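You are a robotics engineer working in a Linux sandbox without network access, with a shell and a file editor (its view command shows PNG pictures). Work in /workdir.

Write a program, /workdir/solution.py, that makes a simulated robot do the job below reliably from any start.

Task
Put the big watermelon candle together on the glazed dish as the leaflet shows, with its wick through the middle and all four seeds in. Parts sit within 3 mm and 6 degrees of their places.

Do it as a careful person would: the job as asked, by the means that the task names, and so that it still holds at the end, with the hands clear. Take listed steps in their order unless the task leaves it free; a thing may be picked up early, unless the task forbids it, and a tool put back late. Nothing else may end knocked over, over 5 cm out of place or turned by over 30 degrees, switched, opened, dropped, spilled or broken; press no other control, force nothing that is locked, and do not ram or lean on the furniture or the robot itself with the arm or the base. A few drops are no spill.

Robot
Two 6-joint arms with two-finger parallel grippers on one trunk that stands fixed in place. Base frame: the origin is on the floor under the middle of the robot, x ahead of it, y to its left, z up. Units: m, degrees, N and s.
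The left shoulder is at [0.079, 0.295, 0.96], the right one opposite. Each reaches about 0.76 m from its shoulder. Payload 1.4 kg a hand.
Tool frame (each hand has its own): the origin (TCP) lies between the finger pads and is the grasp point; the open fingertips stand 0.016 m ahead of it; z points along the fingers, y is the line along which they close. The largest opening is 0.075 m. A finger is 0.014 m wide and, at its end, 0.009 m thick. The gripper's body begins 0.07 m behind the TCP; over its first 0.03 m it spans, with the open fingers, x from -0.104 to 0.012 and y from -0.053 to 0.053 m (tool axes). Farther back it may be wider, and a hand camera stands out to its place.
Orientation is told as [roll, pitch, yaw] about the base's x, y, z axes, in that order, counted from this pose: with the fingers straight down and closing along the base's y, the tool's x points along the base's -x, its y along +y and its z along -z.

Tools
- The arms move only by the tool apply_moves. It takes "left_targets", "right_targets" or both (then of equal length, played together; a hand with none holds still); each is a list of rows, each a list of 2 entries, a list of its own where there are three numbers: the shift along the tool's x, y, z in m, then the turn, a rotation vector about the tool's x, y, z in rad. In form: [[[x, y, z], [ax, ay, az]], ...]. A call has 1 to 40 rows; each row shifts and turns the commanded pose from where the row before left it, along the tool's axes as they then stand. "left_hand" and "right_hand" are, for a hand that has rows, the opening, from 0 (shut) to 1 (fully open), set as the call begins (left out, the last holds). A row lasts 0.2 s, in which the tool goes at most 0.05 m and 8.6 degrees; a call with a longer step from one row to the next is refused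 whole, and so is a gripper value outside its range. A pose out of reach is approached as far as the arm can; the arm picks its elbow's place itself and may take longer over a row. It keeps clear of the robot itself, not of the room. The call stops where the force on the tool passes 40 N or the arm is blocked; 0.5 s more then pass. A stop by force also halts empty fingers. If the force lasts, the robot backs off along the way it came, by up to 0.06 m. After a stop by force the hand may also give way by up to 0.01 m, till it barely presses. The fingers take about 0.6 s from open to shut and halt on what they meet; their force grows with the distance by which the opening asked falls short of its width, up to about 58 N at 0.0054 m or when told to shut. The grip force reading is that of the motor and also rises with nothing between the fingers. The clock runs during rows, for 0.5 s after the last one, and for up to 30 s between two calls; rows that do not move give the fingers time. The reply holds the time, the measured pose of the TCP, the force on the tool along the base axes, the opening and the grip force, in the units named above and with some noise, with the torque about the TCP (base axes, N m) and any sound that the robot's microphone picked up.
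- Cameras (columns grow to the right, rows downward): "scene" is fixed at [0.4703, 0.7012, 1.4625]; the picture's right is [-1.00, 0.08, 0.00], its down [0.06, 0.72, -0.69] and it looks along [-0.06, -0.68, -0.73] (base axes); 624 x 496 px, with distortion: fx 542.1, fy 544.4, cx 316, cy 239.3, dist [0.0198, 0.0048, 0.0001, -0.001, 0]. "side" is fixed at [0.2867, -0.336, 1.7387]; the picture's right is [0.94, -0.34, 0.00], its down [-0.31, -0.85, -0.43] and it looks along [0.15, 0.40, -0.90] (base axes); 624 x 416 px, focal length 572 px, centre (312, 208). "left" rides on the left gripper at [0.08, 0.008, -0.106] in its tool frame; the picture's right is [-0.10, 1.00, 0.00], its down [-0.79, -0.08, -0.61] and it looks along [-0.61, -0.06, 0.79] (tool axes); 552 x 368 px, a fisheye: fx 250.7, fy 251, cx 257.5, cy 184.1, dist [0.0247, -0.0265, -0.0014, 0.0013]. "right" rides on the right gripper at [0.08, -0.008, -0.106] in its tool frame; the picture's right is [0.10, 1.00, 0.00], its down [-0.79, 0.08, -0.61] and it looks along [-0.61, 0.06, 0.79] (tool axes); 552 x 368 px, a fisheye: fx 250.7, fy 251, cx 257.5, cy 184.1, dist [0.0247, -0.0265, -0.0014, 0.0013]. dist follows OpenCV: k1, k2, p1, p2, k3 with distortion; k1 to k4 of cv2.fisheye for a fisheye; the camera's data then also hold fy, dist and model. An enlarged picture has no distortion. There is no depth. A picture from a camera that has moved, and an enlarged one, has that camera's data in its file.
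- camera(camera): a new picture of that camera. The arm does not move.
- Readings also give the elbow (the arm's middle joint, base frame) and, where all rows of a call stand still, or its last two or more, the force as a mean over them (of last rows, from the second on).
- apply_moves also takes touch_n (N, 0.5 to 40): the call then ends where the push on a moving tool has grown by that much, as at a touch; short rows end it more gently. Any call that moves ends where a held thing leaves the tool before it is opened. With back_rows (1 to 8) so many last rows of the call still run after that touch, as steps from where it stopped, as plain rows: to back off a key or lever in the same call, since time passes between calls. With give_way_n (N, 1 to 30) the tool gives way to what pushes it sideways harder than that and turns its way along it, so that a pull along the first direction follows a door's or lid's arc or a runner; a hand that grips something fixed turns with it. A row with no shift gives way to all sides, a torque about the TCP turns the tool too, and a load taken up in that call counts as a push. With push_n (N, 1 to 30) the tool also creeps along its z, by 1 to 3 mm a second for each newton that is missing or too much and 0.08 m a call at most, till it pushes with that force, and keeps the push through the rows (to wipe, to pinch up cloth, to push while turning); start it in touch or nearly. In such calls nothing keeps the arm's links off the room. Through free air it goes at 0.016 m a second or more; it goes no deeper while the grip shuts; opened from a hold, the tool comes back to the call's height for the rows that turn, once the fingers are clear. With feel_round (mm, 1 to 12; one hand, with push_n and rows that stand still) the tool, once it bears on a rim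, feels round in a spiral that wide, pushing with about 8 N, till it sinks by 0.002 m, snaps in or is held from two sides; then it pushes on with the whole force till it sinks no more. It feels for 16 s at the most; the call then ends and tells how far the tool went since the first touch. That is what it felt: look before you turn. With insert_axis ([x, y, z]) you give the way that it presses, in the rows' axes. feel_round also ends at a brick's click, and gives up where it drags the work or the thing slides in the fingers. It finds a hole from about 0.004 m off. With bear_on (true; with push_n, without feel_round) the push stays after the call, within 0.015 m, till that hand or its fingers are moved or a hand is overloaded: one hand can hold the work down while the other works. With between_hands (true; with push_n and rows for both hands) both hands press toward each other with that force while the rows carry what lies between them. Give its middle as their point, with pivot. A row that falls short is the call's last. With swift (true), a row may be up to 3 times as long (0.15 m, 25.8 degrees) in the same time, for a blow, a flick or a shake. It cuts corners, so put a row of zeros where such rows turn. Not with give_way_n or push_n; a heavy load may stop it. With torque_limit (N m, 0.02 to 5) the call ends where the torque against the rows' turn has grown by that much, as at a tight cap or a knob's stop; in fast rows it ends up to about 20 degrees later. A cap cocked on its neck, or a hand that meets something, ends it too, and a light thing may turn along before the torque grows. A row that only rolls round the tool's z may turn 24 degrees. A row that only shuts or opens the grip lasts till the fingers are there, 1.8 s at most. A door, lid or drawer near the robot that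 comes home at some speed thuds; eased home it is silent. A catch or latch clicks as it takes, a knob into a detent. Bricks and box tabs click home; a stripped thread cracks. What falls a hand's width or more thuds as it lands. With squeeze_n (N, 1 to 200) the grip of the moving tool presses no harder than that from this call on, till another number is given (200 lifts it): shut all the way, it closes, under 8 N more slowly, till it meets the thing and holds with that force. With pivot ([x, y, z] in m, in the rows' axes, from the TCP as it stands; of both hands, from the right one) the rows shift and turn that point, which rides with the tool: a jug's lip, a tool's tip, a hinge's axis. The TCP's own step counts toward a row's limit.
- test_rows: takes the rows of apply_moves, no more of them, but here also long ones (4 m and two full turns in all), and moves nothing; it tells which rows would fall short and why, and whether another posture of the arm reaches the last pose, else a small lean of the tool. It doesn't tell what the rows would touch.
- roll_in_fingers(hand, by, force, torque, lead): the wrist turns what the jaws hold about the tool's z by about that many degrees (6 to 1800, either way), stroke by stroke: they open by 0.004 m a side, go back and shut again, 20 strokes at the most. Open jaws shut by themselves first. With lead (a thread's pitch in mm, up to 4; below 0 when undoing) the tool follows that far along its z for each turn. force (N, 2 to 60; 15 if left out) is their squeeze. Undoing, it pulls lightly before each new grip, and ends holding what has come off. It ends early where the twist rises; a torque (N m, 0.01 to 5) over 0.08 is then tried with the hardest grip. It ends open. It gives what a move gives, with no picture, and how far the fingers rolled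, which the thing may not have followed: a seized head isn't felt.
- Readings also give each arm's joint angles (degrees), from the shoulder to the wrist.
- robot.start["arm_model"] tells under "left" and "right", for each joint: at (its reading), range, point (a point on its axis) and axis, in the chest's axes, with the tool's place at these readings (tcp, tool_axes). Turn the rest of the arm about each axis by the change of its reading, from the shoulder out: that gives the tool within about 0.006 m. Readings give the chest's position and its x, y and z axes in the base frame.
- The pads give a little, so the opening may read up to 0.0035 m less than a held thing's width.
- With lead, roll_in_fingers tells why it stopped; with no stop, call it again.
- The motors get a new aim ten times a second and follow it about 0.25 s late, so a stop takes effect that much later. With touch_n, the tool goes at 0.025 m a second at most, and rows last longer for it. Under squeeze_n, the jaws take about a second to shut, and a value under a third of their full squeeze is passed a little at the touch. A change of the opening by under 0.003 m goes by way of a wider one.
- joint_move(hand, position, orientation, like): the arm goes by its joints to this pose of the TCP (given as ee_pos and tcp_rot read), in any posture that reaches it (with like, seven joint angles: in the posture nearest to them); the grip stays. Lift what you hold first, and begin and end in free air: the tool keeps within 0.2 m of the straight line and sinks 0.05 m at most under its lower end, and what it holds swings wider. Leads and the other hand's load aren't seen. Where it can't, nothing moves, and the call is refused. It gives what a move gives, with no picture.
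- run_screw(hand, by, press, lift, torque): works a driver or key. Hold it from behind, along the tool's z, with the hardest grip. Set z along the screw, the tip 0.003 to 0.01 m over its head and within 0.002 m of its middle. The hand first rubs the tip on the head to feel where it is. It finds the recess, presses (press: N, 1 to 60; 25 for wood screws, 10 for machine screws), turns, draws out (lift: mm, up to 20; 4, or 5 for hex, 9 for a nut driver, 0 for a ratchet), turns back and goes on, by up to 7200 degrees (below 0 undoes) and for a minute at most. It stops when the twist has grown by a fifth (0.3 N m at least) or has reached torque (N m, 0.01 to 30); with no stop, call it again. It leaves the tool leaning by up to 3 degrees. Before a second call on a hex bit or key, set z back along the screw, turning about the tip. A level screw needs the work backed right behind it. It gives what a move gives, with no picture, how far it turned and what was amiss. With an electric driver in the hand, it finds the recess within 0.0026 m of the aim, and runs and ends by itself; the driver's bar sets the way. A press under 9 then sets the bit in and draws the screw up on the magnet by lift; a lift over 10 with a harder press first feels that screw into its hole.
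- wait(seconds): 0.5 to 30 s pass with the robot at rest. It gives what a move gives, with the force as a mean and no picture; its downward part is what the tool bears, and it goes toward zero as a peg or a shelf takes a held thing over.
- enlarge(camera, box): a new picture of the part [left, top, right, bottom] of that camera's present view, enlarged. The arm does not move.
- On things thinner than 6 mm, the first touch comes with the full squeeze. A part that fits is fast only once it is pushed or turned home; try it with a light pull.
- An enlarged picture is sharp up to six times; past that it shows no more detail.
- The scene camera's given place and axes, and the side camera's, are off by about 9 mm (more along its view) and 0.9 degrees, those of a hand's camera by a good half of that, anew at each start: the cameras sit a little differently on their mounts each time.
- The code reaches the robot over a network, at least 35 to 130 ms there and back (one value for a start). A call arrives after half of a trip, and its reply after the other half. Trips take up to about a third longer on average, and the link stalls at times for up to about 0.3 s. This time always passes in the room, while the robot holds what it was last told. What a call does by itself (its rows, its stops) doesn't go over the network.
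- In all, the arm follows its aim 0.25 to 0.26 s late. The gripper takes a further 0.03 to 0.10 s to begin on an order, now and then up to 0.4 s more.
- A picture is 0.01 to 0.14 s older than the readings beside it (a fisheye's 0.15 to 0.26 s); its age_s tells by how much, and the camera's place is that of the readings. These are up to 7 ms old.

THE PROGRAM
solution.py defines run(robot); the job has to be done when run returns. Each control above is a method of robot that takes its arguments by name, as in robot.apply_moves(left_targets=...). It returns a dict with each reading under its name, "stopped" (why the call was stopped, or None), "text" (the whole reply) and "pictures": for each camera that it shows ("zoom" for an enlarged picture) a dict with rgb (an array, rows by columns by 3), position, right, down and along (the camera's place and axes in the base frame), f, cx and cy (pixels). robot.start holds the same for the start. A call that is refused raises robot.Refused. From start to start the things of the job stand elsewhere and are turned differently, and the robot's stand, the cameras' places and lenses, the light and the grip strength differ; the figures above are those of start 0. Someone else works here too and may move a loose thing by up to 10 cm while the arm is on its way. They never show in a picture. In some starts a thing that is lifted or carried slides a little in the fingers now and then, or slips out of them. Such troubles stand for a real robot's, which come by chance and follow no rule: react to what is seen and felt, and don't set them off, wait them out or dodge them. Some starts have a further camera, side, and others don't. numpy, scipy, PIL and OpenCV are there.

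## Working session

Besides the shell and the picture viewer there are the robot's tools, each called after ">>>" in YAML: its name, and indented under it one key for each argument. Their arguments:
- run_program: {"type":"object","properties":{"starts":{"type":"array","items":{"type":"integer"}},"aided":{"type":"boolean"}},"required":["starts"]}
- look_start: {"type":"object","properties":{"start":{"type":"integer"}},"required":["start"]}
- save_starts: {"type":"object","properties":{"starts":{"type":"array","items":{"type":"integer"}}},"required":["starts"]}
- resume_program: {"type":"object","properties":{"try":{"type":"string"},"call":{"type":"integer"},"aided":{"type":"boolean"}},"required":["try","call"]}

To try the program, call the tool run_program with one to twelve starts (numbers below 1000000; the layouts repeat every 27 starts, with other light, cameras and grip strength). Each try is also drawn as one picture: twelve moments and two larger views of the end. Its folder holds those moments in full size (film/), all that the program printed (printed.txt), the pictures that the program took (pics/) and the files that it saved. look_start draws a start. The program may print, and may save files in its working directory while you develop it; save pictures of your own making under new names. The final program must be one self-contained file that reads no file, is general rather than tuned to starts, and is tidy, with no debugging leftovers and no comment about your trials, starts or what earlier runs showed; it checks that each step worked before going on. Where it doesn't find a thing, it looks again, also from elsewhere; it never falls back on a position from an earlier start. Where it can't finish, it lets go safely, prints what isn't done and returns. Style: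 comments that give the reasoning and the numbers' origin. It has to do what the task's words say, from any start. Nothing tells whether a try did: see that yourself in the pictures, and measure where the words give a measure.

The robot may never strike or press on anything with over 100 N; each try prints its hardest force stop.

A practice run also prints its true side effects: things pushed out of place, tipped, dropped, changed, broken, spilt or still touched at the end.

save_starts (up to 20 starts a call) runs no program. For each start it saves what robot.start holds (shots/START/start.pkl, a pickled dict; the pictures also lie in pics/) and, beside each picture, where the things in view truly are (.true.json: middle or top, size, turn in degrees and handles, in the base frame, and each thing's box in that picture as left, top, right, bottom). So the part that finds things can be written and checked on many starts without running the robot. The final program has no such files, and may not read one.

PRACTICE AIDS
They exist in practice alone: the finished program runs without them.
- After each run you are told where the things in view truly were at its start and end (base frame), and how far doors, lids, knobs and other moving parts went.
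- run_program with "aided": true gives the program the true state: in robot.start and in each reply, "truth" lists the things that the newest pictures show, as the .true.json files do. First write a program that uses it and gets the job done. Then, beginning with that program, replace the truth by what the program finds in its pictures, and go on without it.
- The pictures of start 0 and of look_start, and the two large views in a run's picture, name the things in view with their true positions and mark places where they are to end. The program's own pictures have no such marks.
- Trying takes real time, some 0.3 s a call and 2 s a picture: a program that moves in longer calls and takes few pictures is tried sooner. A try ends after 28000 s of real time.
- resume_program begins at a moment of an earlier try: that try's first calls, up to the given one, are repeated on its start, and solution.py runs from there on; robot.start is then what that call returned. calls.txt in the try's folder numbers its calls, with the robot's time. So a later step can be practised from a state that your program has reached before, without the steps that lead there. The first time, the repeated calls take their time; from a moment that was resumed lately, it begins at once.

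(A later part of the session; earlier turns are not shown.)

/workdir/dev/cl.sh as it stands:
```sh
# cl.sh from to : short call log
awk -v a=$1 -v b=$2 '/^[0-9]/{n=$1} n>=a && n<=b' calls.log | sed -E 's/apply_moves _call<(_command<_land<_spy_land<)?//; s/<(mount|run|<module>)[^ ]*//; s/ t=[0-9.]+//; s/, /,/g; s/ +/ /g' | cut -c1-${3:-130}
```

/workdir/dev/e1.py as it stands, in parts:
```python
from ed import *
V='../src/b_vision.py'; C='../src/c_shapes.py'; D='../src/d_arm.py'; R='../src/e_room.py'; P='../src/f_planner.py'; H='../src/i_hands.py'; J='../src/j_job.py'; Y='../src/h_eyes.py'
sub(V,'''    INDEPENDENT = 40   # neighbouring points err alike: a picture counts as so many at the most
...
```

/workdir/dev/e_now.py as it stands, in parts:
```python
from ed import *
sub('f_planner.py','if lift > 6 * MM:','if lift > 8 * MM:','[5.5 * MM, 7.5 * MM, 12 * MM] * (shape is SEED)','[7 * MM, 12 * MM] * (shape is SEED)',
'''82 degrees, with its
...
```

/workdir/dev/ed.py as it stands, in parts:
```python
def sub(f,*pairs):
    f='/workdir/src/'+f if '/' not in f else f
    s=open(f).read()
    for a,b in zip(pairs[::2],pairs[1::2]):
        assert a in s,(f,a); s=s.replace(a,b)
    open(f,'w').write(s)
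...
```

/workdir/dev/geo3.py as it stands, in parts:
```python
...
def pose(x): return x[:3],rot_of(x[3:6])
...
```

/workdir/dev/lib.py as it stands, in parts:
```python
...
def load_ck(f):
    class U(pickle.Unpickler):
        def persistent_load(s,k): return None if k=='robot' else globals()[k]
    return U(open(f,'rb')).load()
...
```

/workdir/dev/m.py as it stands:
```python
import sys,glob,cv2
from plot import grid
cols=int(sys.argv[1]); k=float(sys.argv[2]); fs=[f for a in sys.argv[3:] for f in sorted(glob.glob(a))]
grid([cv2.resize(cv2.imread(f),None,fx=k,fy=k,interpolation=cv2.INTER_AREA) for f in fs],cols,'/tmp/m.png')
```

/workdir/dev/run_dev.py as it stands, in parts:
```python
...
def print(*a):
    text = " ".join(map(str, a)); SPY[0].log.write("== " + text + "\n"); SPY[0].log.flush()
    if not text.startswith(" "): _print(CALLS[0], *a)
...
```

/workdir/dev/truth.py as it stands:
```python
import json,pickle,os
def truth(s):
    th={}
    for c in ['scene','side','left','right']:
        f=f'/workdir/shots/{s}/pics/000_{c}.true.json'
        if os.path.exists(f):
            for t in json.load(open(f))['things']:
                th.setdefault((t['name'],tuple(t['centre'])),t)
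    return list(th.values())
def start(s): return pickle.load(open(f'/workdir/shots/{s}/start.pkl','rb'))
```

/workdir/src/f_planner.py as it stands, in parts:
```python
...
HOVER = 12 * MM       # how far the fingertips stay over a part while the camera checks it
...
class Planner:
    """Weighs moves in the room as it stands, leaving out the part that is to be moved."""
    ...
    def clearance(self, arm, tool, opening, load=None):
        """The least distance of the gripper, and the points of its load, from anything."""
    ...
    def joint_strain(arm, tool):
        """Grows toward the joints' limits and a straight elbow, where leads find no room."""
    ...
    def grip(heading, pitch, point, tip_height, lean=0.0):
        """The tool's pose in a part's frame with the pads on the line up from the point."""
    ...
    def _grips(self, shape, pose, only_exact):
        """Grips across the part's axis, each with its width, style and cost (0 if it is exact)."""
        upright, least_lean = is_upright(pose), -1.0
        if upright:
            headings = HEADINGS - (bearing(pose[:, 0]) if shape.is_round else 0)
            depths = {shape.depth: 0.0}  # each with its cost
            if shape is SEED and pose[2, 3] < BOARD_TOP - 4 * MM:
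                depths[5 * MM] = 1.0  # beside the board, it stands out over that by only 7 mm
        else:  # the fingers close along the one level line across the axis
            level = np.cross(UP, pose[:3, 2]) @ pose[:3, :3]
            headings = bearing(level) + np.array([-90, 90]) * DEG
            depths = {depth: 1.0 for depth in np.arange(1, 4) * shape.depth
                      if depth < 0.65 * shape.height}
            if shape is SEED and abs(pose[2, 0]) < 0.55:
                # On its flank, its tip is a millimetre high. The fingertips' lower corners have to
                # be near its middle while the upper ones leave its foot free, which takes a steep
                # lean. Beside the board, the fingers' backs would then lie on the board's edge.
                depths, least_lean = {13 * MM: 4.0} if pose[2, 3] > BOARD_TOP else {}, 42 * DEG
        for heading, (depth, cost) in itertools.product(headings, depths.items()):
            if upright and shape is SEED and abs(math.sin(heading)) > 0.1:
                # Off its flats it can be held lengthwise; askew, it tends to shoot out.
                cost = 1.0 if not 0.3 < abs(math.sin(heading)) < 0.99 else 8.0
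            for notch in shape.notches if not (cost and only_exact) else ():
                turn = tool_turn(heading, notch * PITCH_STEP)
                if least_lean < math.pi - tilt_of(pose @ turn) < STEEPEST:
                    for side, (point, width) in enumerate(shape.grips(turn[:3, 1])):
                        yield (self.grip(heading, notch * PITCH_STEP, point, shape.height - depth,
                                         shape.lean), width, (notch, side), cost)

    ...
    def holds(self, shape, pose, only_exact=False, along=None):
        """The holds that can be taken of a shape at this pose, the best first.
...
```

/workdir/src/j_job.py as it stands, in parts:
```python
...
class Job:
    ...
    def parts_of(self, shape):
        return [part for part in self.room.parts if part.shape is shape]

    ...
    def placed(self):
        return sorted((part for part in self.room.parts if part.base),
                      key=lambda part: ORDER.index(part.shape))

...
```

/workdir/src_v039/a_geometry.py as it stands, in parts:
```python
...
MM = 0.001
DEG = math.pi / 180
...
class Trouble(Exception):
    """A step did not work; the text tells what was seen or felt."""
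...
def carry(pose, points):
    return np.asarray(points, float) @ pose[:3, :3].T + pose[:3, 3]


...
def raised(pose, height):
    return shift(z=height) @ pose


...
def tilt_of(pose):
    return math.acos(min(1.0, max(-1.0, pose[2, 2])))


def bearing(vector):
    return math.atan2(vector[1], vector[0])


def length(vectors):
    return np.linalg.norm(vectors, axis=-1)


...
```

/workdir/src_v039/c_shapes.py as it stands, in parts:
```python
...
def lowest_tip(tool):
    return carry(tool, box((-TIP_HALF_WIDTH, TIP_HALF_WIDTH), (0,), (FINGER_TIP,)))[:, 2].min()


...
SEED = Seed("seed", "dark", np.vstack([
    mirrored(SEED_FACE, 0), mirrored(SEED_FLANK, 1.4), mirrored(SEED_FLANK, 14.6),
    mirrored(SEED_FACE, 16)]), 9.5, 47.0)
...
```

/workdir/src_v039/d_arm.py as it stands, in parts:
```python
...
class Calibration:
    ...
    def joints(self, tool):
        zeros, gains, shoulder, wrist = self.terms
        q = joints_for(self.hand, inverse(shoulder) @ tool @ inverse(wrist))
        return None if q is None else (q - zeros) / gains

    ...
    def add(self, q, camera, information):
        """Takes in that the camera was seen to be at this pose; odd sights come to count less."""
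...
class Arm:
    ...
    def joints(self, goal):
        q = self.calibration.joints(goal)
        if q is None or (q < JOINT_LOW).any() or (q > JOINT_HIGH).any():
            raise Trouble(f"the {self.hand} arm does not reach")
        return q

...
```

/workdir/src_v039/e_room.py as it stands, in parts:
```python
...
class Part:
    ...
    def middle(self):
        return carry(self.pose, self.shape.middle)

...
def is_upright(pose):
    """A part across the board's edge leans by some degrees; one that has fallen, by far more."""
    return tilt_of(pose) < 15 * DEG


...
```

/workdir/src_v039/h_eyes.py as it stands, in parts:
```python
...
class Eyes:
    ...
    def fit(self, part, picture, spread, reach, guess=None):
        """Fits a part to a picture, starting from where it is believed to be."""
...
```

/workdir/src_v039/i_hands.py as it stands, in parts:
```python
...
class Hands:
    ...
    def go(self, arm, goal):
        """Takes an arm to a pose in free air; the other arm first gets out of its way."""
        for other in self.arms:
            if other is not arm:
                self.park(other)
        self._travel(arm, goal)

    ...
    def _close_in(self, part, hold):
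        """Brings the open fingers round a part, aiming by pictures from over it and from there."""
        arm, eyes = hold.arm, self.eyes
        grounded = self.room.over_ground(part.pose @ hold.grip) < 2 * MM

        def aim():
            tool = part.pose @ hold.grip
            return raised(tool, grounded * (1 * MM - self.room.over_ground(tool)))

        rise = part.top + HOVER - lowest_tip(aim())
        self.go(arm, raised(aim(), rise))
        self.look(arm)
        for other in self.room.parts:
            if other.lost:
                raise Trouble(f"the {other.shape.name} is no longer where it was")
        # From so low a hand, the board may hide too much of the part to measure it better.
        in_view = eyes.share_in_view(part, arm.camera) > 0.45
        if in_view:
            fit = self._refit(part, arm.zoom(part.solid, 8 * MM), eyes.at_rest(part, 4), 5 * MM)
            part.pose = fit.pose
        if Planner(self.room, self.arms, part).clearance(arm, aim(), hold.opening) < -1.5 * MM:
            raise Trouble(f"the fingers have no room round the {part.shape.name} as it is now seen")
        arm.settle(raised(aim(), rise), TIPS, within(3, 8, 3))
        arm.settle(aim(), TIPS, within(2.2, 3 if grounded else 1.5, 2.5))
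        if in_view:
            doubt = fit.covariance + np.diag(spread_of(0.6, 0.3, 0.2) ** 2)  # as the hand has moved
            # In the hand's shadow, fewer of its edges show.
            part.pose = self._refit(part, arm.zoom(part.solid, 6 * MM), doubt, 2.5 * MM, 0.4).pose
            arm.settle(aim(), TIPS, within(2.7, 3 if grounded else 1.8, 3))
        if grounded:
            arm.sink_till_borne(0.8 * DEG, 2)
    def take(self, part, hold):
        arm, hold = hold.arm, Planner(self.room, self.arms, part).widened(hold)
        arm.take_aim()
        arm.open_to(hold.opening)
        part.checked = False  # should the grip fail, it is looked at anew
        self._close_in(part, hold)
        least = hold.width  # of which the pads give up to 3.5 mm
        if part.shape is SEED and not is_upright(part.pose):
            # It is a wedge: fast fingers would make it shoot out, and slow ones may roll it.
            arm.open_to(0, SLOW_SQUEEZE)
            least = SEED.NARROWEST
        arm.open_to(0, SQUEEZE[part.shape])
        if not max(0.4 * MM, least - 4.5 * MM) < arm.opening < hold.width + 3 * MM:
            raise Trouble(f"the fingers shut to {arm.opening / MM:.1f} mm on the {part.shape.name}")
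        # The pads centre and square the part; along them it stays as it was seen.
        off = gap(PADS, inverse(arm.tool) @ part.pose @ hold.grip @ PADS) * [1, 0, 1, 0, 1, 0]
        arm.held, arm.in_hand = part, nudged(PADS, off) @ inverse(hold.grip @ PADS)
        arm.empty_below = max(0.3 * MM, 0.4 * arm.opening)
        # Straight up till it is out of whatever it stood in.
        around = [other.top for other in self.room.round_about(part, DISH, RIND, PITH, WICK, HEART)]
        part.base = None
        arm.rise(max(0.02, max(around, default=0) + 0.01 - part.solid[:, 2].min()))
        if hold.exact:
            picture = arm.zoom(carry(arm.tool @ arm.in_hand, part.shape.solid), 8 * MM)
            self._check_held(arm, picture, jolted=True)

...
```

```bash
cd /workdir/runs/039_start539; ls fit_035[48]*.jpg fit_03[67]*recog*.jpg fit_0380*.jpg; grep -E "^035[48]" fits.log | cut -c1-140; python3 ../../dev/m.py 4 0.75 'fit_035[48]*.jpg' 'fit_03[67]*recog*.jpg' 'fit_0380*.jpg' 'fit_03[89]*recog*.jpg'; cat > /tmp/a.py <<'EOF'
import sys; sys.path.insert(0,'/workdir/dev')
from lib import *
last=None
for f in sorted(glob.glob('/workdir/runs/039_start539/fit_0[34]*seed*.pkl')):
    n=int(f.split('fit_')[1][:4])
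    if not 350<n<462: continue
    F=pickle.load(open(f,'rb')); T=[(t['centre'],t['tilt'],t['yaw']) for t in F['truth'] if 'seed' in t['name'] and t['centre'][2]<.8]
    p=F['pose']; print(f[27:],T,np.round(carry(p,SEED.middle),3),round(tilt_of(p)/DEG),np.round(p[2,:3],2),round(bearing(p[:,0])/DEG))
EOF
cd ../../dev; python3 /tmp/a.py
```

```text
fit_0354_0676_seed__refit.jpg
fit_0358_0677_seed__refit.jpg
fit_0369_1039_seed_recognise.jpg
fit_0374_1185_seed_recognise.jpg
fit_0380_1187_seed__refit.jpg
0354_0676_seed__refit _close_in sup 0.98 n 56 moved [-2.9  1.5 -0.2 -0.  -0.   0.8] at [624.7 100.1 729.8]
0358_0677_seed__refit _close_in sup 0.81 n 63 moved [ 0.5  0.6  1.6  0.1 -0.1  0.2] at [625.2 100.7 731.3]
fit_0354_0676_seed__refit.pkl [([0.644, 0.09, 0.738], 0, 86.0)] [0.62 0.1  0.74] 0 [ 0.01 -0.    1.  ] -93
fit_0358_0677_seed__refit.pkl [([0.644, 0.09, 0.738], 0, 86.0)] [0.62 0.1  0.74] 0 [0. 0. 1.] -93
fit_0369_1039_seed_recognise.pkl [([0.657, 0.08, 0.733], 90, 59.0)] [0.64 0.09 0.73] 92 [-0.36  0.93 -0.04] -122
fit_0374_1185_seed_recognise.pkl [([0.657, 0.08, 0.733], 90, 59.0)] [0.64 0.09 0.73] 86 [-0.35  0.93  0.06] -120
fit_0380_1187_seed__refit.pkl [([0.657, 0.08, 0.733], 90, 59.0)] [0.64 0.09 0.73] 88 [-0.34  0.94  0.03] -121
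fit_0389_1405_seed_recognise.pkl [([0.657, 0.08, 0.733], 90, 59.0)] [0.63 0.09 0.74] 0 [-0.01 -0.    1.  ] -153
fit_0394_1838_seed_recognise.pkl [([0.657, 0.08, 0.733], 90, 59.0)] [0.63 0.09 0.74] 0 [-0.01 -0.    1.  ] -153
fit_0401_1840_seed__refit.pkl [([0.657, 0.08, 0.733], 90, 59.0)] [0.62 0.09 0.74] 1 [-0.01 -0.01  1.  ] -154
fit_0401_1841_seed__refit.pkl [([0.657, 0.08, 0.733], 90, 59.0)] [0.64 0.1  0.74] 0 [-0.01 -0.    1.  ] -154
fit_0401_1842_seed__refit.pkl [([0.657, 0.08, 0.733], 90, 59.0)] [0.64 0.09 0.74] 0 [-0.01 -0.    1.  ] -154
fit_0401_1843_seed__refit.pkl [([0.657, 0.08, 0.733], 90, 59.0)] [0.64 0.1  0.74] 0 [-0.01 -0.    1.  ] -154
fit_0401_1844_seed__refit.pkl [([0.657, 0.08, 0.733], 90, 59.0)] [0.62 0.09 0.74] 0 [-0. -0.  1.] -154
fit_0401_1845_seed__refit.pkl [([0.657, 0.08, 0.733], 90, 59.0)] [0.64 0.09 0.74] 0 [-0.01 -0.    1.  ] -154
fit_0410_2063_seed_recognise.pkl [([0.657, 0.08, 0.733], 90, 59.0)] [0.64 0.09 0.73] 86 [-0.36  0.93  0.07] -119
fit_0415_2208_seed_recognise.pkl [([0.657, 0.08, 0.733], 90, 59.0)] [0.64 0.09 0.73] 92 [-0.38  0.93 -0.04] -119
fit_0421_2210_seed__refit.pkl [([0.657, 0.08, 0.733], 90, 59.0)] [0.64 0.09 0.73] 90 [-0.36  0.93 -0.  ] -122
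fit_0430_2427_seed_recognise.pkl [([0.657, 0.08, 0.733], 90, 59.0)] [0.65 0.09 0.73] 91 [-0.34 -0.94 -0.02] 61
fit_0435_2860_seed_recognise.pkl [([0.657, 0.08, 0.733], 90, 59.0)] [0.61 0.07 0.75] 0 [-0.01  0.    1.  ] -67
fit_0452_3230_seed_recognise.pkl [([0.657, 0.08, 0.733], 90, 59.0)] [0.64 0.09 0.73] 88 [-0.35  0.94  0.03] -120
fit_0458_3232_seed__refit.pkl [([0.657, 0.08, 0.733], 90, 59.0)] [0.64 0.09 0.73] 89 [-0.35  0.94  0.02] -121
fit_0460_3233_seed__refit.pkl [([0.657, 0.08, 0.733], 90, 59.0)] [0.64 0.09 0.73] 89 [-0.36  0.93  0.02] -121
fit_0460_3234_seed__refit.pkl [([0.657, 0.08, 0.733], 90, 59.0)] [0.64 0.09 0.73] 89 [-0.36  0.93  0.02] -121
fit_0460_3235_seed__refit.pkl [([0.657, 0.08, 0.733], 90, 59.0)] [0.64 0.09 0.73] 89 [-0.36  0.93  0.01] -121
fit_0460_3236_seed__refit.pkl [([0.657, 0.08, 0.733], 90, 59.0)] [0.64 0.09 0.73] 89 [-0.36  0.93  0.02] -121
fit_0460_3237_seed__refit.pkl [([0.657, 0.08, 0.733], 90, 59.0)] [0.64 0.09 0.73] 89 [-0.36  0.93  0.02] -121
fit_0460_3238_seed__refit.pkl [([0.657, 0.08, 0.733], 90, 59.0)] [0.64 0.09 0.73] 89 [-0.36  0.93  0.02] -121
```

View /tmp/m.png

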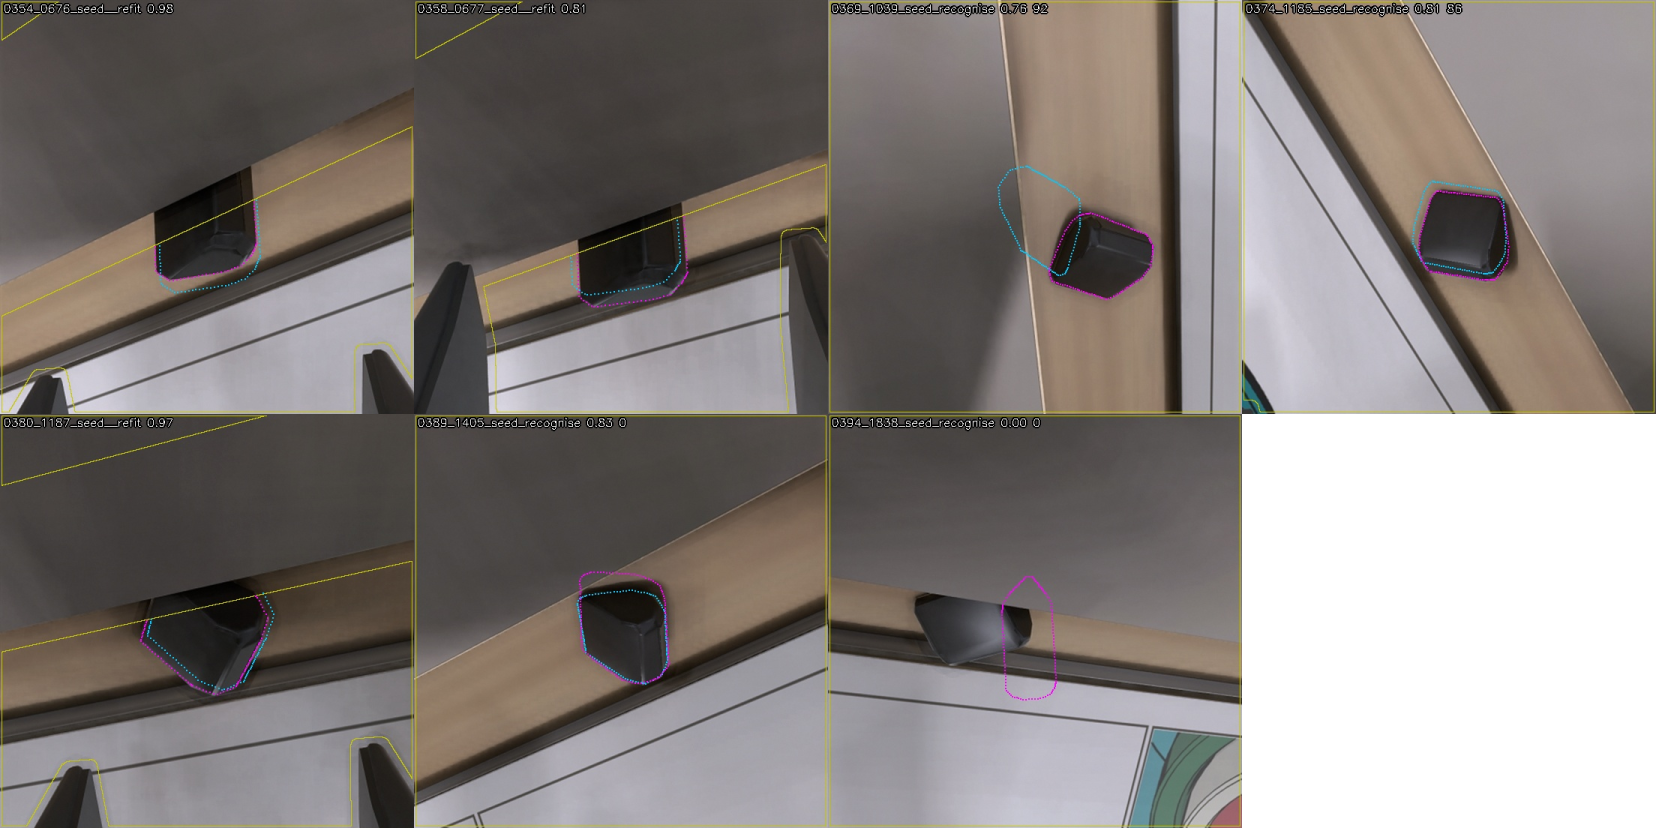

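```bash
cd /workdir/dev; ls ../runs/039_start539/ck_* | tr '\n' ' ' | sed 's#../runs/039_start539/##g'; cat > /tmp/a.py <<'EOF'
import sys; sys.path.insert(0,'/workdir/dev')
from lib import *
job,_,_=load_ck(f'/workdir/runs/039_start539/ck_0348.pkl'); room=job.room
part=[p for p in job.parts_of(SEED) if p.base is None][0]
print(part.middle-room.board,bearing(part.pose[:,0])/DEG,room.leaflet[:3,3]-room.board, room.board)
P=Planner(room,job.arms,part)
for h in P.holds(SEED,part.pose)[:12]:
    tool=part.pose@h.grip
    print(h.arm.hand,h.style,round(h.cost,1),'closing',round(bearing(h.grip[:,1])/DEG),'w',round(h.width/MM,1),round(h.opening/MM),'depth',round((part.top-lowest_tip(tool))/MM,1),'q',arm.calibration.joints(tool)/DEG if (arm:=h.arm) else 0)
arm=job.arms[0]
for g,w,st,c in P._grips(SEED,part.pose,False):
    if abs(g[0,1])>.99 and 0<=st[0]<8:
        tool=part.pose@g; q=arm.calibration.joints(tool)
        if q is not None: print(st,round(bearing(g[:,1])/DEG),round((part.top-lowest_tip(tool))/MM,1),np.round(q/DEG),round(P.joint_strain(arm,tool),1),round(P.clearance(arm,tool,w+16*MM)/MM,1),round(P.clearance(arm,raised(tool,5*MM),w+16*MM)/MM,1))
EOF
python3 /tmp/a.py
```

```text
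ck_0008.pkl ck_0080.pkl ck_0106.pkl ck_0142.pkl ck_0175.pkl ck_0236.pkl ck_0288.pkl ck_0308.pkl ck_0348.pkl ck_0359.pkl ck_0380.pkl ck_0401.pkl ck_0421.pkl ck_0472.pkl ck_0505.pkl ck_0544.pkl ck_0555.pkl [ 0.16 -0.04 -0.  ] -93.84238743695369 [ 0.2  -0.   -0.01] [0.47 0.14 0.74]
left (5, 0) 9.8 closing 150 w 13.5 29 depth 5.0 q [-17.84  66.53  57.08  17.59 -10.48  -8.79]
left (5, 0) 10.4 closing 135 w 11.7 28 depth 5.0 q [-16.08  69.96  49.55  25.24 -20.05 -23.1 ]
left (5, 0) 10.6 closing -165 w 14.4 30 depth 5.0 q [-23.41  70.4   48.28  26.75  19.29  32.83]
left (6, 0) 10.6 closing 135 w 11.7 28 depth 5.0 q [-14.87  64.43  64.68   8.75 -24.05 -21.46]
left (5, 0) 10.8 closing 150 w 13.5 22 depth 5.0 q [-17.84  66.53  57.08  17.59 -10.48  -8.79]
left (6, 0) 11.0 closing 120 w 9.9 26 depth 5.0 q [-12.98  70.85  50.2   24.19 -34.06 -37.08]
left (6, 0) 11.3 closing -150 w 13.5 29 depth 5.0 q [-26.5   71.53  48.15  26.86  33.29  47.09]
left (5, 0) 11.4 closing 135 w 11.7 21 depth 5.0 q [-16.08  69.96  49.55  25.24 -20.05 -23.1 ]
left (5, 0) 11.6 closing -165 w 14.4 23 depth 5.0 q [-23.41  70.4   48.28  26.75  19.29  32.83]
left (6, 0) 11.6 closing 135 w 11.7 21 depth 5.0 q [-14.87  64.43  64.68   8.75 -24.05 -21.46]
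left (6, 0) 12.0 closing 120 w 9.9 19 depth 5.0 q [-12.98  70.85  50.2   24.19 -34.06 -37.08]
left (6, 0) 12.3 closing -150 w 13.5 22 depth 5.0 q [-26.5   71.53  48.15  26.86  33.29  47.09]
(4, 0) 180 9.5 [-21.  78.  32.  39.   8.  19.] 6.6 -0.9 2.6
(5, 0) 180 9.5 [-22.  67.  57.  18.  10.  18.] 0.0 -5.9 -5.0
(6, 0) 180 9.5 [-22.  62.  71.   1.  12.  18.] 0.0 -13.3 -10.9
(7, 0) 180 9.5 [-23.  60.  82. -15.  15.  16.] 0.0 -33.4 -28.4
(4, 0) 180 5.0 [-21.  78.  31.  40.   8.  19.] 6.9 2.1 7.1
(5, 0) 180 5.0 [-22.  67.  57.  18.  10.  18.] 0.0 -5.2 -3.4
(6, 0) 180 5.0 [-22.  62.  71.   2.  12.  18.] 0.0 -10.9 -10.9
(7, 0) 180 5.0 [-23.  59.  82. -14.  15.  16.] 0.0 -28.9 -23.9
```

```bash
cd /workdir/dev; cat > /tmp/a.py <<'EOF'
import sys; sys.path.insert(0,'/workdir/dev')
from lib import *
for run in ('039_start539','039_start454','034_start92','034_start64'):
    cks=sorted(glob.glob(f'/workdir/runs/{run}/ck_*.pkl')); jobs=[load_ck(c)[0] for c in cks]
    pose=None
    for j in jobs:
        far=[p for p in j.parts_of(SEED) if p.checked and p.middle[0]>j.room.board[0]+.14]
        if far: pose=far[0].pose; break
    if pose is None: print(run,'none'); continue
    print(run,pose[:3,3]-j.room.board,round(tilt_of(pose)/DEG))
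    seen=set()
    for c,j in zip(cks,jobs):
        n=len(j.placed()) if j.room.parts[1:] else -1
        if n in seen or n>4 or n<0: continue
        seen.add(n)
        part=min(j.parts_of(SEED),key=lambda p:length(p.middle-pose[:3,3])); keep=part.pose; part.pose=pose
        P=Planner(j.room,j.arms,part); H=P.holds(SEED,pose); part.pose=keep
        print('  placed',n,[(h.style,round(h.cost,1),round(bearing(h.grip[:,1])/DEG),round(h.width/MM)) for h in H[:3]])
EOF
python3 /tmp/a.py; cd ../runs/039_start454;  sh ../../dev/cl.sh 312 326 120 | grep -v "^ turn" ; python3 ../../dev/m.py 4 0.75 'fit_03[12]*seed*refit*.jpg' 'fit_03[23]*recog*.jpg'
```

```text
039_start539 [ 0.16 -0.04 -0.01] 0
  placed 1 [((5, 0), np.float64(11.5), -165, 14), ((4, 0), np.float64(15.0), 165, 14), ((4, 0), np.float64(16.0), 165, 14)]
  placed 2 [((5, 0), np.float64(11.5), -165, 14), ((4, 0), np.float64(15.0), 165, 14), ((4, 0), np.float64(16.1), 165, 14)]
  placed 3 [((5, 0), np.float64(9.8), 150, 13), ((5, 0), np.float64(10.3), 135, 12), ((5, 0), np.float64(10.6), -165, 14)]
  placed 4 [((5, 0), np.float64(9.8), 150, 13), ((5, 0), np.float64(10.4), 135, 12), ((5, 0), np.float64(10.6), -165, 14)]
039_start454 [ 0.18  0.12 -0.01] 87
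  placed 1 [(None, np.float64(16.1), -159, 14), (None, np.float64(17.1), -159, 14), (None, np.float64(18.6), -159, 17)]
  placed 2 [(None, np.float64(16.0), -159, 14), (None, np.float64(17.0), -159, 14), (None, np.float64(18.6), -159, 17)]
  placed 3 [(None, np.float64(15.8), -159, 14), (None, np.float64(16.8), -159, 14), (None, np.float64(18.5), -159, 17)]
  placed 4 [(None, np.float64(15.8), -159, 14), (None, np.float64(16.8), -159, 14), (None, np.float64(18.5), -159, 17)]
034_start92 [ 0.16 -0.11 -0.01] 1
  placed 0 [((4, 0), np.float64(2.1), 75, 9), ((4, 0), np.float64(2.1), 90, 8), ((4, 0), np.float64(2.2), 105, 9)]
  placed 1 [((4, 0), np.float64(2.1), 75, 9), ((4, 0), np.float64(2.1), 90, 8), ((4, 0), np.float64(2.2), 105, 9)]
  placed 2 [((4, 0), np.float64(2.1), 75, 9), ((4, 0), np.float64(2.1), 90, 8), ((4, 0), np.float64(2.2), 105, 9)]
  placed 3 [((4, 0), np.float64(2.1), 75, 9), ((4, 0), np.float64(2.1), 90, 8), ((4, 0), np.float64(2.2), 105, 9)]
  placed 4 [((4, 0), np.float64(2.1), 75, 9), ((4, 0), np.float64(2.1), 90, 8), ((4, 0), np.float64(2.2), 105, 9)]
034_start64 [ 0.15 -0.21  0.  ] 1
  placed 0 [((6, 0), np.float64(8.6), -105, 9), ((6, 0), np.float64(10.5), -135, 12), ((6, 0), np.float64(10.8), -150, 13)]
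  placed 1 [((6, 0), np.float64(8.6), -105, 9), ((6, 0), np.float64(10.5), -135, 12), ((6, 0), np.float64(10.8), -150, 13)]
  placed 2 [((6, 0), np.float64(8.6), -105, 9), ((6, 0), np.float64(10.5), -135, 12), ((6, 0), np.float64(10.8), -150, 13)]
  placed 3 [((6, 0), np.float64(8.6), -105, 9), ((6, 0), np.float64(10.5), -135, 12), ((6, 0), np.float64(10.8), -150, 13)]
  placed 4 [((6, 0), np.float64(8.7), -105, 9), ((6, 0), np.float64(10.5), -135, 12), ((6, 0), np.float64(10.8), -150, 13)]
312 step<settle right n=13 p=[0.5924,-0.2839,0.7606] F=[4.4,-0.8,0.1] w=0.0323 g=0.2 
313 step<settle right n=13 p=[0.5941,-0.2845,0.7586] F=[-8.6,0.8,-0.3] w=0.0323 g=0.1 
314 step<settle right n=12 p=[0.5948,-0.2838,0.7602] F=[5.1,-0.1,-1.1] w=0.0323 g=0.0 
315 step<settle right n=12 p=[0.5934,-0.2827,0.7574] F=[5.0,-0.3,-0.7] w=0.0323 g=0.1 
316 step<settle right n=13 p=[0.596,-0.2847,0.7593] F=[4.3,-0.5,-1.0] w=0.0323 g=0.0 
317 enlarge zoom<_close_in<take<move_one<_spy_move<advance 
318 step<settle right n=12 p=[0.6014,-0.2855,0.7712] F=[1.7,-0.1,-0.4] w=0.0323 g=0.0 
319 step<settle right n=15 p=[0.5981,-0.286,0.7598] F=[1.6,-0.1,-0.1] w=0.0323 g=0.1 
320 step<settle right n=13 p=[0.6024,-0.2862,0.7747] F=[-7.1,1.2,-0.3] w=0.0323 g=0.0 
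321 step<settle right n=16 p=[0.6018,-0.2829,0.7665] F=[0.8,-0.5,-0.1] w=0.0323 g=0.1 
322 step<settle right n=12 p=[0.597,-0.2844,0.766] F=[-5.1,0.0,0.1] w=0.0323 g=0.1 
323 step<settle right n=12 p=[0.5991,-0.2856,0.7644] F=[7.0,-0.5,0.6] w=0.0323 g=0.0 
324 open_to<take<move_one<_spy_move<advance right n=3 p=[0.5977,-0.2854,0.7641] F=[-5.0,-0.1,-0.2] w=0.0 g=7.1 
== the fingers shut to 0.0 mm on the seed
325 joint_move take_aim<recover<advance<_spy_advance<build 
326 joint_move take_aim<recover<advance<_spy_advance<build 
```

View /tmp/m.png

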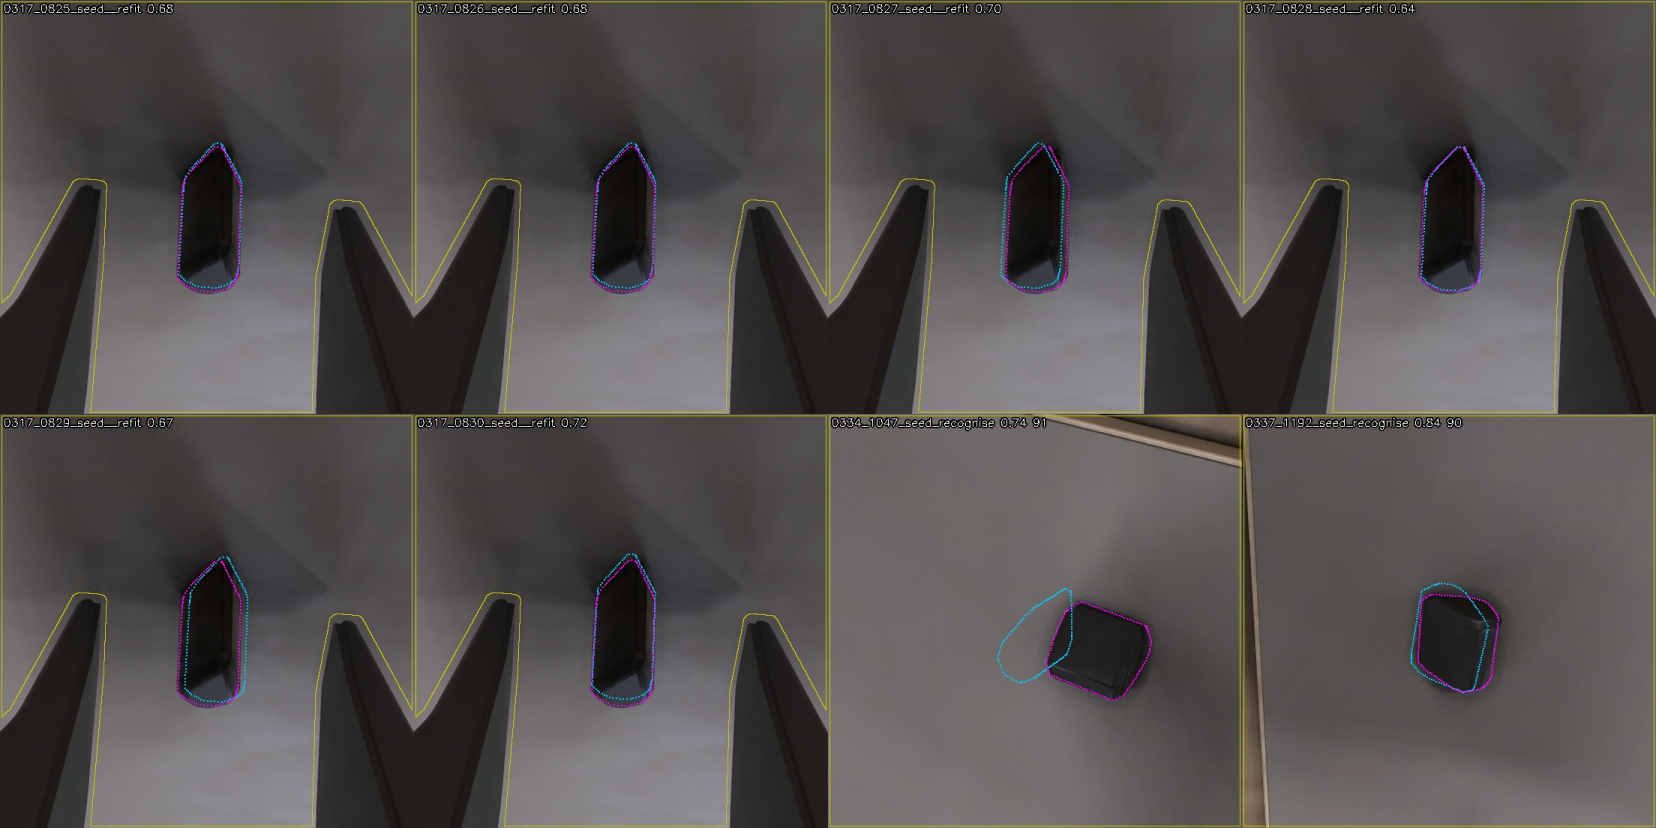

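```bash
cd /workdir/runs/039_start454;  sh ../../dev/cl.sh 305 324 130; grep -n "^31[0-9]\|^32[0-4]" calls.txt | head -3; cat > /tmp/a.py <<'EOF'
import sys; sys.path.insert(0,'/workdir/dev')
from lib import *
L=pickle.load(open('/workdir/runs/039_start454/lands.pkl','rb'))
for l in L:
    if 306<=l['call']<=323: print(l['call'],l['q']/DEG,'leads',(l['leads']/DEG)[:,1:4].ravel())
EOF
cd ../../dev; python3 /tmp/a.py
```

```text
305 glide<_travel right n=19 p=[0.5959,-0.2842,0.7976] F=[-1.1,-0.5,-0.7] w=0.0323 g=0.1 
 turn -39.9 28.5 -39.9 24.1 25.9 66.2 miss -0.02 -0.05 0.17 -0.17 -0.10 -0.27 mm [-0.1 -0.4 -0.4]
306 glide<_travel right n=7 p=[0.5952,-0.2844,0.782] F=[4.1,0.4,0.3] w=0.0323 g=0.0 
 turn 0.0 0.8 1.8 -2.6 0.1 0.3 miss -0.04 -0.34 0.86 -0.56 -0.09 -0.20 mm [-0.8 -0.6 -0.9]
307 camera look<look<_close_in<take<move_one<_spy_move 
308 enlarge zoom<_close_in<take<move_one<_spy_move<advance 
309 step<settle right n=31 p=[0.6034,-0.2845,0.7945] F=[-3.5,-0.3,1.3] w=0.0323 g=0.1 
 turn 0.0 11.4 -23.5 17.3 0.7 10.2 miss 0.02 -0.61 -1.23 -0.17 0.06 -0.02 mm [ 7.2 -0. 11.1]
310 step<settle right n=15 p=[0.5997,-0.2831,0.785] F=[-1.7,0.2,1.7] w=0.0323 g=0.1 
 turn 0.0 0.7 1.5 0.0 0.0 0.0 miss 0.13 0.27 -0.90 -0.21 0.00 -0.06 mm [3.5 1.1 1.6]
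311 step<settle right n=18 p=[0.594,-0.2855,0.7568] F=[-0.3,0.3,-1.3] w=0.0323 g=0.0 
 turn 0.0 0.0 5.2 -4.3 -0.7 0.0 miss -0.10 -0.39 1.88 -0.89 -0.19 0.07 mm [-2.9 -1.3 -4.9]
312 step<settle right n=13 p=[0.5924,-0.2839,0.7606] F=[4.4,-0.8,0.1] w=0.0323 g=0.2 
 turn 0.0 0.0 -1.1 0.7 0.7 0.0 miss 0.04 -0.24 0.74 0.38 -0.02 -0.01 mm [-4. 0.5 -1.2]
313 step<settle right n=13 p=[0.5941,-0.2845,0.7586] F=[-8.6,0.8,-0.3] w=0.0323 g=0.1 
 turn -0.7 0.0 0.0 -1.0 1.1 0.7 miss 0.13 0.56 -0.57 0.78 -0.37 0.02 mm [-2.9 0.3 -2.8]
314 step<settle right n=12 p=[0.5948,-0.2838,0.7602] F=[5.1,-0.1,-1.1] w=0.0323 g=0.0 
 turn 0.0 0.0 0.7 0.0 0.0 0.0 miss 0.09 -0.61 1.55 -0.55 -0.02 -0.01 mm [-2.3 0.8 -1.4]
315 step<settle right n=12 p=[0.5934,-0.2827,0.7574] F=[5.0,-0.3,-0.7] w=0.0323 g=0.1 
 turn 0.0 0.0 0.7 0.0 -0.7 0.7 miss 0.03 -0.32 1.71 -0.75 0.50 -0.08 mm [-3.2 1.9 -4.3]
316 step<settle right n=13 p=[0.596,-0.2847,0.7593] F=[4.3,-0.5,-1.0] w=0.0323 g=0.0 
 turn 0.0 0.0 -1.0 0.0 -0.7 -0.7 miss -0.02 -0.21 0.89 -0.51 -0.07 -0.06 mm [-1. -0.4 -2.1]
317 enlarge zoom<_close_in<take<move_one<_spy_move<advance 
318 step<settle right n=12 p=[0.6014,-0.2855,0.7712] F=[1.7,-0.1,-0.4] w=0.0323 g=0.0 
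 turn 0.0 0.0 -0.8 0.7 -0.7 -0.8 miss 0.03 0.55 -3.05 1.34 -0.09 -0.00 mm [ 5.4 -0.3 8.6]
319 step<settle right n=15 p=[0.5981,-0.286,0.7598] F=[1.6,-0.1,-0.1] w=0.0323 g=0.1 
 turn 0.0 0.0 1.9 -0.7 0.0 0.0 miss -0.07 -0.43 1.51 -1.60 0.00 0.01 mm [ 1.7 -0.7 -2.8]
320 step<settle right n=13 p=[0.6024,-0.2862,0.7747] F=[-7.1,1.2,-0.3] w=0.0323 g=0.0 
 turn 0.0 0.0 0.7 1.2 0.0 0.0 miss -0.02 -0.32 -2.04 0.76 0.06 -0.03 mm [ 6.5 -0.3 12.1]
321 step<settle right n=16 p=[0.6018,-0.2829,0.7665] F=[0.8,-0.5,-0.1] w=0.0323 g=0.1 
 turn 0.0 0.0 2.7 -1.4 0.7 0.0 miss 0.06 -1.07 1.47 -1.84 0.74 0.02 mm [5.1 2.4 3.8]
322 step<settle right n=12 p=[0.597,-0.2844,0.766] F=[-5.1,0.0,0.1] w=0.0323 g=0.1 
 turn 0.0 0.0 0.7 0.7 -0.9 0.0 miss 0.13 0.20 -1.24 0.94 -0.17 -0.02 mm [0.7 0.7 3.5]
323 step<settle right n=12 p=[0.5991,-0.2856,0.7644] F=[7.0,-0.5,0.6] w=0.0323 g=0.0 
 turn 0.0 0.0 0.7 -0.7 -0.7 -0.7 miss 0.03 -0.49 0.56 -0.72 -0.28 0.01 mm [ 2.2 -0.6 1.8]
324 open_to<take<move_one<_spy_move<advance right n=3 p=[0.5977,-0.2854,0.7641] F=[-5.0,-0.1,-0.2] w=0.0 g=7.1 
== the fingers shut to 0.0 mm on the seed
310:310 776.7 s apply_moves
311:311 780.9 s apply_moves
312:312 784.1 s apply_moves
306 [-2.73 68.72 42.71 60.5  27.71 68.68] leads [ 1.49  0.71  1.22 -1.99 -1.21 -1.4 ]
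309 [-2.71 79.55 18.   77.64 28.42 78.87] leads [ 1.54  0.62  1.25 -1.97 -1.25 -1.32]
310 [-2.58 80.29 18.61 77.43 28.42 78.82] leads [ 1.75  0.7   1.31 -1.88 -1.04 -1.3 ]
311 [-2.68 79.9  25.71 72.21 27.81 78.89] leads [ 1.66  0.91  1.31 -1.92 -0.95 -1.3 ]
312 [-2.63 79.66 25.39 73.12 28.2  78.87] leads [ 1.66  0.7   1.39 -1.92 -1.04 -1.09]
313 [-2.91 80.22 24.82 72.93 28.92 79.21] leads [ 1.66  0.62  1.26 -1.92 -1.25 -1.14]
314 [-2.82 79.61 25.69 72.38 28.9  79.2 ] leads [ 1.66  0.62  1.17 -1.92 -1.25 -1.35]
315 [-2.8  79.3  27.01 71.63 29.17 79.39] leads [ 1.66  0.41  1.17 -1.92 -1.33 -1.35]
316 [-2.82 79.09 26.91 71.12 28.55 78.56] leads [ 1.66  0.2   1.17 -1.92 -1.41 -1.35]
318 [-2.79 79.64 23.08 73.13 28.24 77.81] leads [ 1.66  0.11  1.17 -1.92 -1.62 -1.35]
319 [-2.86 79.21 26.51 70.8  28.24 77.82] leads [ 1.66  0.2   0.96 -1.92 -1.41 -1.44]
320 [-2.87 78.89 23.82 72.74 28.3  77.79] leads [ 1.66 -0.01  1.05 -1.92 -1.5  -1.23]
321 [-2.82 77.82 28.02 69.52 29.25 77.81] leads [ 1.66  0.2   0.84 -1.92 -1.41 -1.31]
322 [-2.68 78.02 27.51 71.   28.22 77.79] leads [ 1.66 -0.01  0.92 -1.92 -1.5  -1.1 ]
323 [-2.65 77.53 28.81 69.5  27.73 77.6 ] leads [ 1.66  0.2   0.71 -1.92 -1.41 -1.18]
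```

```bash
cd /workdir; cat > /tmp/e.py <<'EOF'
import sys; sys.path.insert(0,'/workdir/dev')
from ed import *
sub('f_planner.py','''                # Off its flats it can be held lengthwise; askew, it tends to shoot out.
                cost = 1.0 if not 0.3 < abs(math.sin(heading)) < 0.99 else 8.0
''','''                # Off its flats it can be held lengthwise. The farther the two corners that the
                # pads meet are from lying opposite each other, the likelier it is to shoot out.
                askew = math.asin(abs(math.sin(heading))) / DEG
                cost = np.interp(askew, [15, 30, 45, 60, 75, 90], [1, 10, 12, 8, 3, 1])
''')
sub('i_hands.py','''        if part.shape is SEED and not is_upright(part.pose):
            # It is a wedge: fast fingers would make it shoot out, and slow ones may roll it.
''','''        if part.shape is SEED and not hold.exact:
            # It is a wedge: fast fingers would make it shoot out, and slow ones may turn it.
''','''        rise = part.top + HOVER - lowest_tip(aim())
        self.go(''','''        rise, strain = part.top + HOVER - lowest_tip(aim()), Planner.joint_strain(arm, aim())
        self.go(''','''        if Planner(self.room, self.arms, part).clearance(arm, aim(), hold.opening) < -1.5 * MM:
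            raise Trouble(f"the fingers have no room round the {part.shape.name} as it is now seen")
''','''        if (Planner(self.room, self.arms, part).clearance(arm, aim(), hold.opening) < -1.5 * MM
                or Planner.joint_strain(arm, aim()) > strain + 5):
            part.checked = in_view and fit.support > 0.8  # good enough to choose another hold by
            raise Trouble(f"the hold does not suit the {part.shape.name} as it is now seen")
''')
EOF
python3 /tmp/e.py; sh dev/resume.sh 039_start539 348
```

```text
2859 solution.py
```

>>> resume_program:
  try: "039_start539"
  call: 348
  aided: true

```text
start 539: the program ran to its end; ended at 3123 s after 631 calls; force stops 0; side effects: none; picture: runs/040_start539/film.png
truly, at the start (base frame, m): wax rind shell middle [0.483, 0.289, 0.761], turned -74.0 degrees; wax pith shell middle [0.373, 0.406, 0.763], turned -163.0 degrees; short wick middle [0.612, 0.096, 0.773], turned 124.0 degrees; wax melon heart middle [0.581, -0.069, 0.766], turned -114.0 degrees; wax seed middle [0.644, 0.09, 0.738], turned 86.0 degrees; wax seed middle [0.459, 0.007, 0.747], turned 94.0 degrees; wax seed middle [0.479, -0.126, 0.747], turned -84.0 degrees; wax seed middle [0.521, -0.196, 0.747], turned 102.0 degrees; glazed candle dish middle [0.435, 0.13, 0.749], turned -90.0 degrees; melon board middle [0.485, 0.13, 0.737], turned -90.0 degrees
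truly, at the end (base frame, m): wax rind shell middle [0.435, 0.13, 0.771], turned -1.0 degrees; wax pith shell middle [0.436, 0.131, 0.78], turned -162.0 degrees; short wick middle [0.436, 0.131, 0.796], turned 129.0 degrees; wax melon heart middle [0.435, 0.13, 0.789], turned -80.0 degrees; wax seed middle [0.421, 0.141, 0.817], turned 146.0 degrees; wax seed middle [0.445, 0.145, 0.817], turned 54.0 degrees; wax seed middle [0.45, 0.122, 0.819], turned -16.0 degrees; wax seed middle [0.425, 0.116, 0.817], turned -125.0 degrees; glazed candle dish middle [0.435, 0.13, 0.749], turned -90.0 degrees; melon board middle [0.485, 0.13, 0.737], turned -90.0 degrees
354 the seed is not where it was seen
451 not in place: seed
655 the seed is no longer where it was
665 there is no free way for the right arm
849 the seed is no longer where it was
858 there is no free way for the left arm
977 GIVE UP the seed is not to be found
978 left: ['seed']
979 TRUE rind 0.0 z0 t0 | pith 1.4 z0 t0 | wick 1.4 z0 t0 | heart 0.0 z0 t0 | seed 1.1 z0 t0 y1 | seed 0.5 z0 t0 y-1 | seed 2.5 z2 t48 y19 | seed 1.2 z0 t0 y0
```

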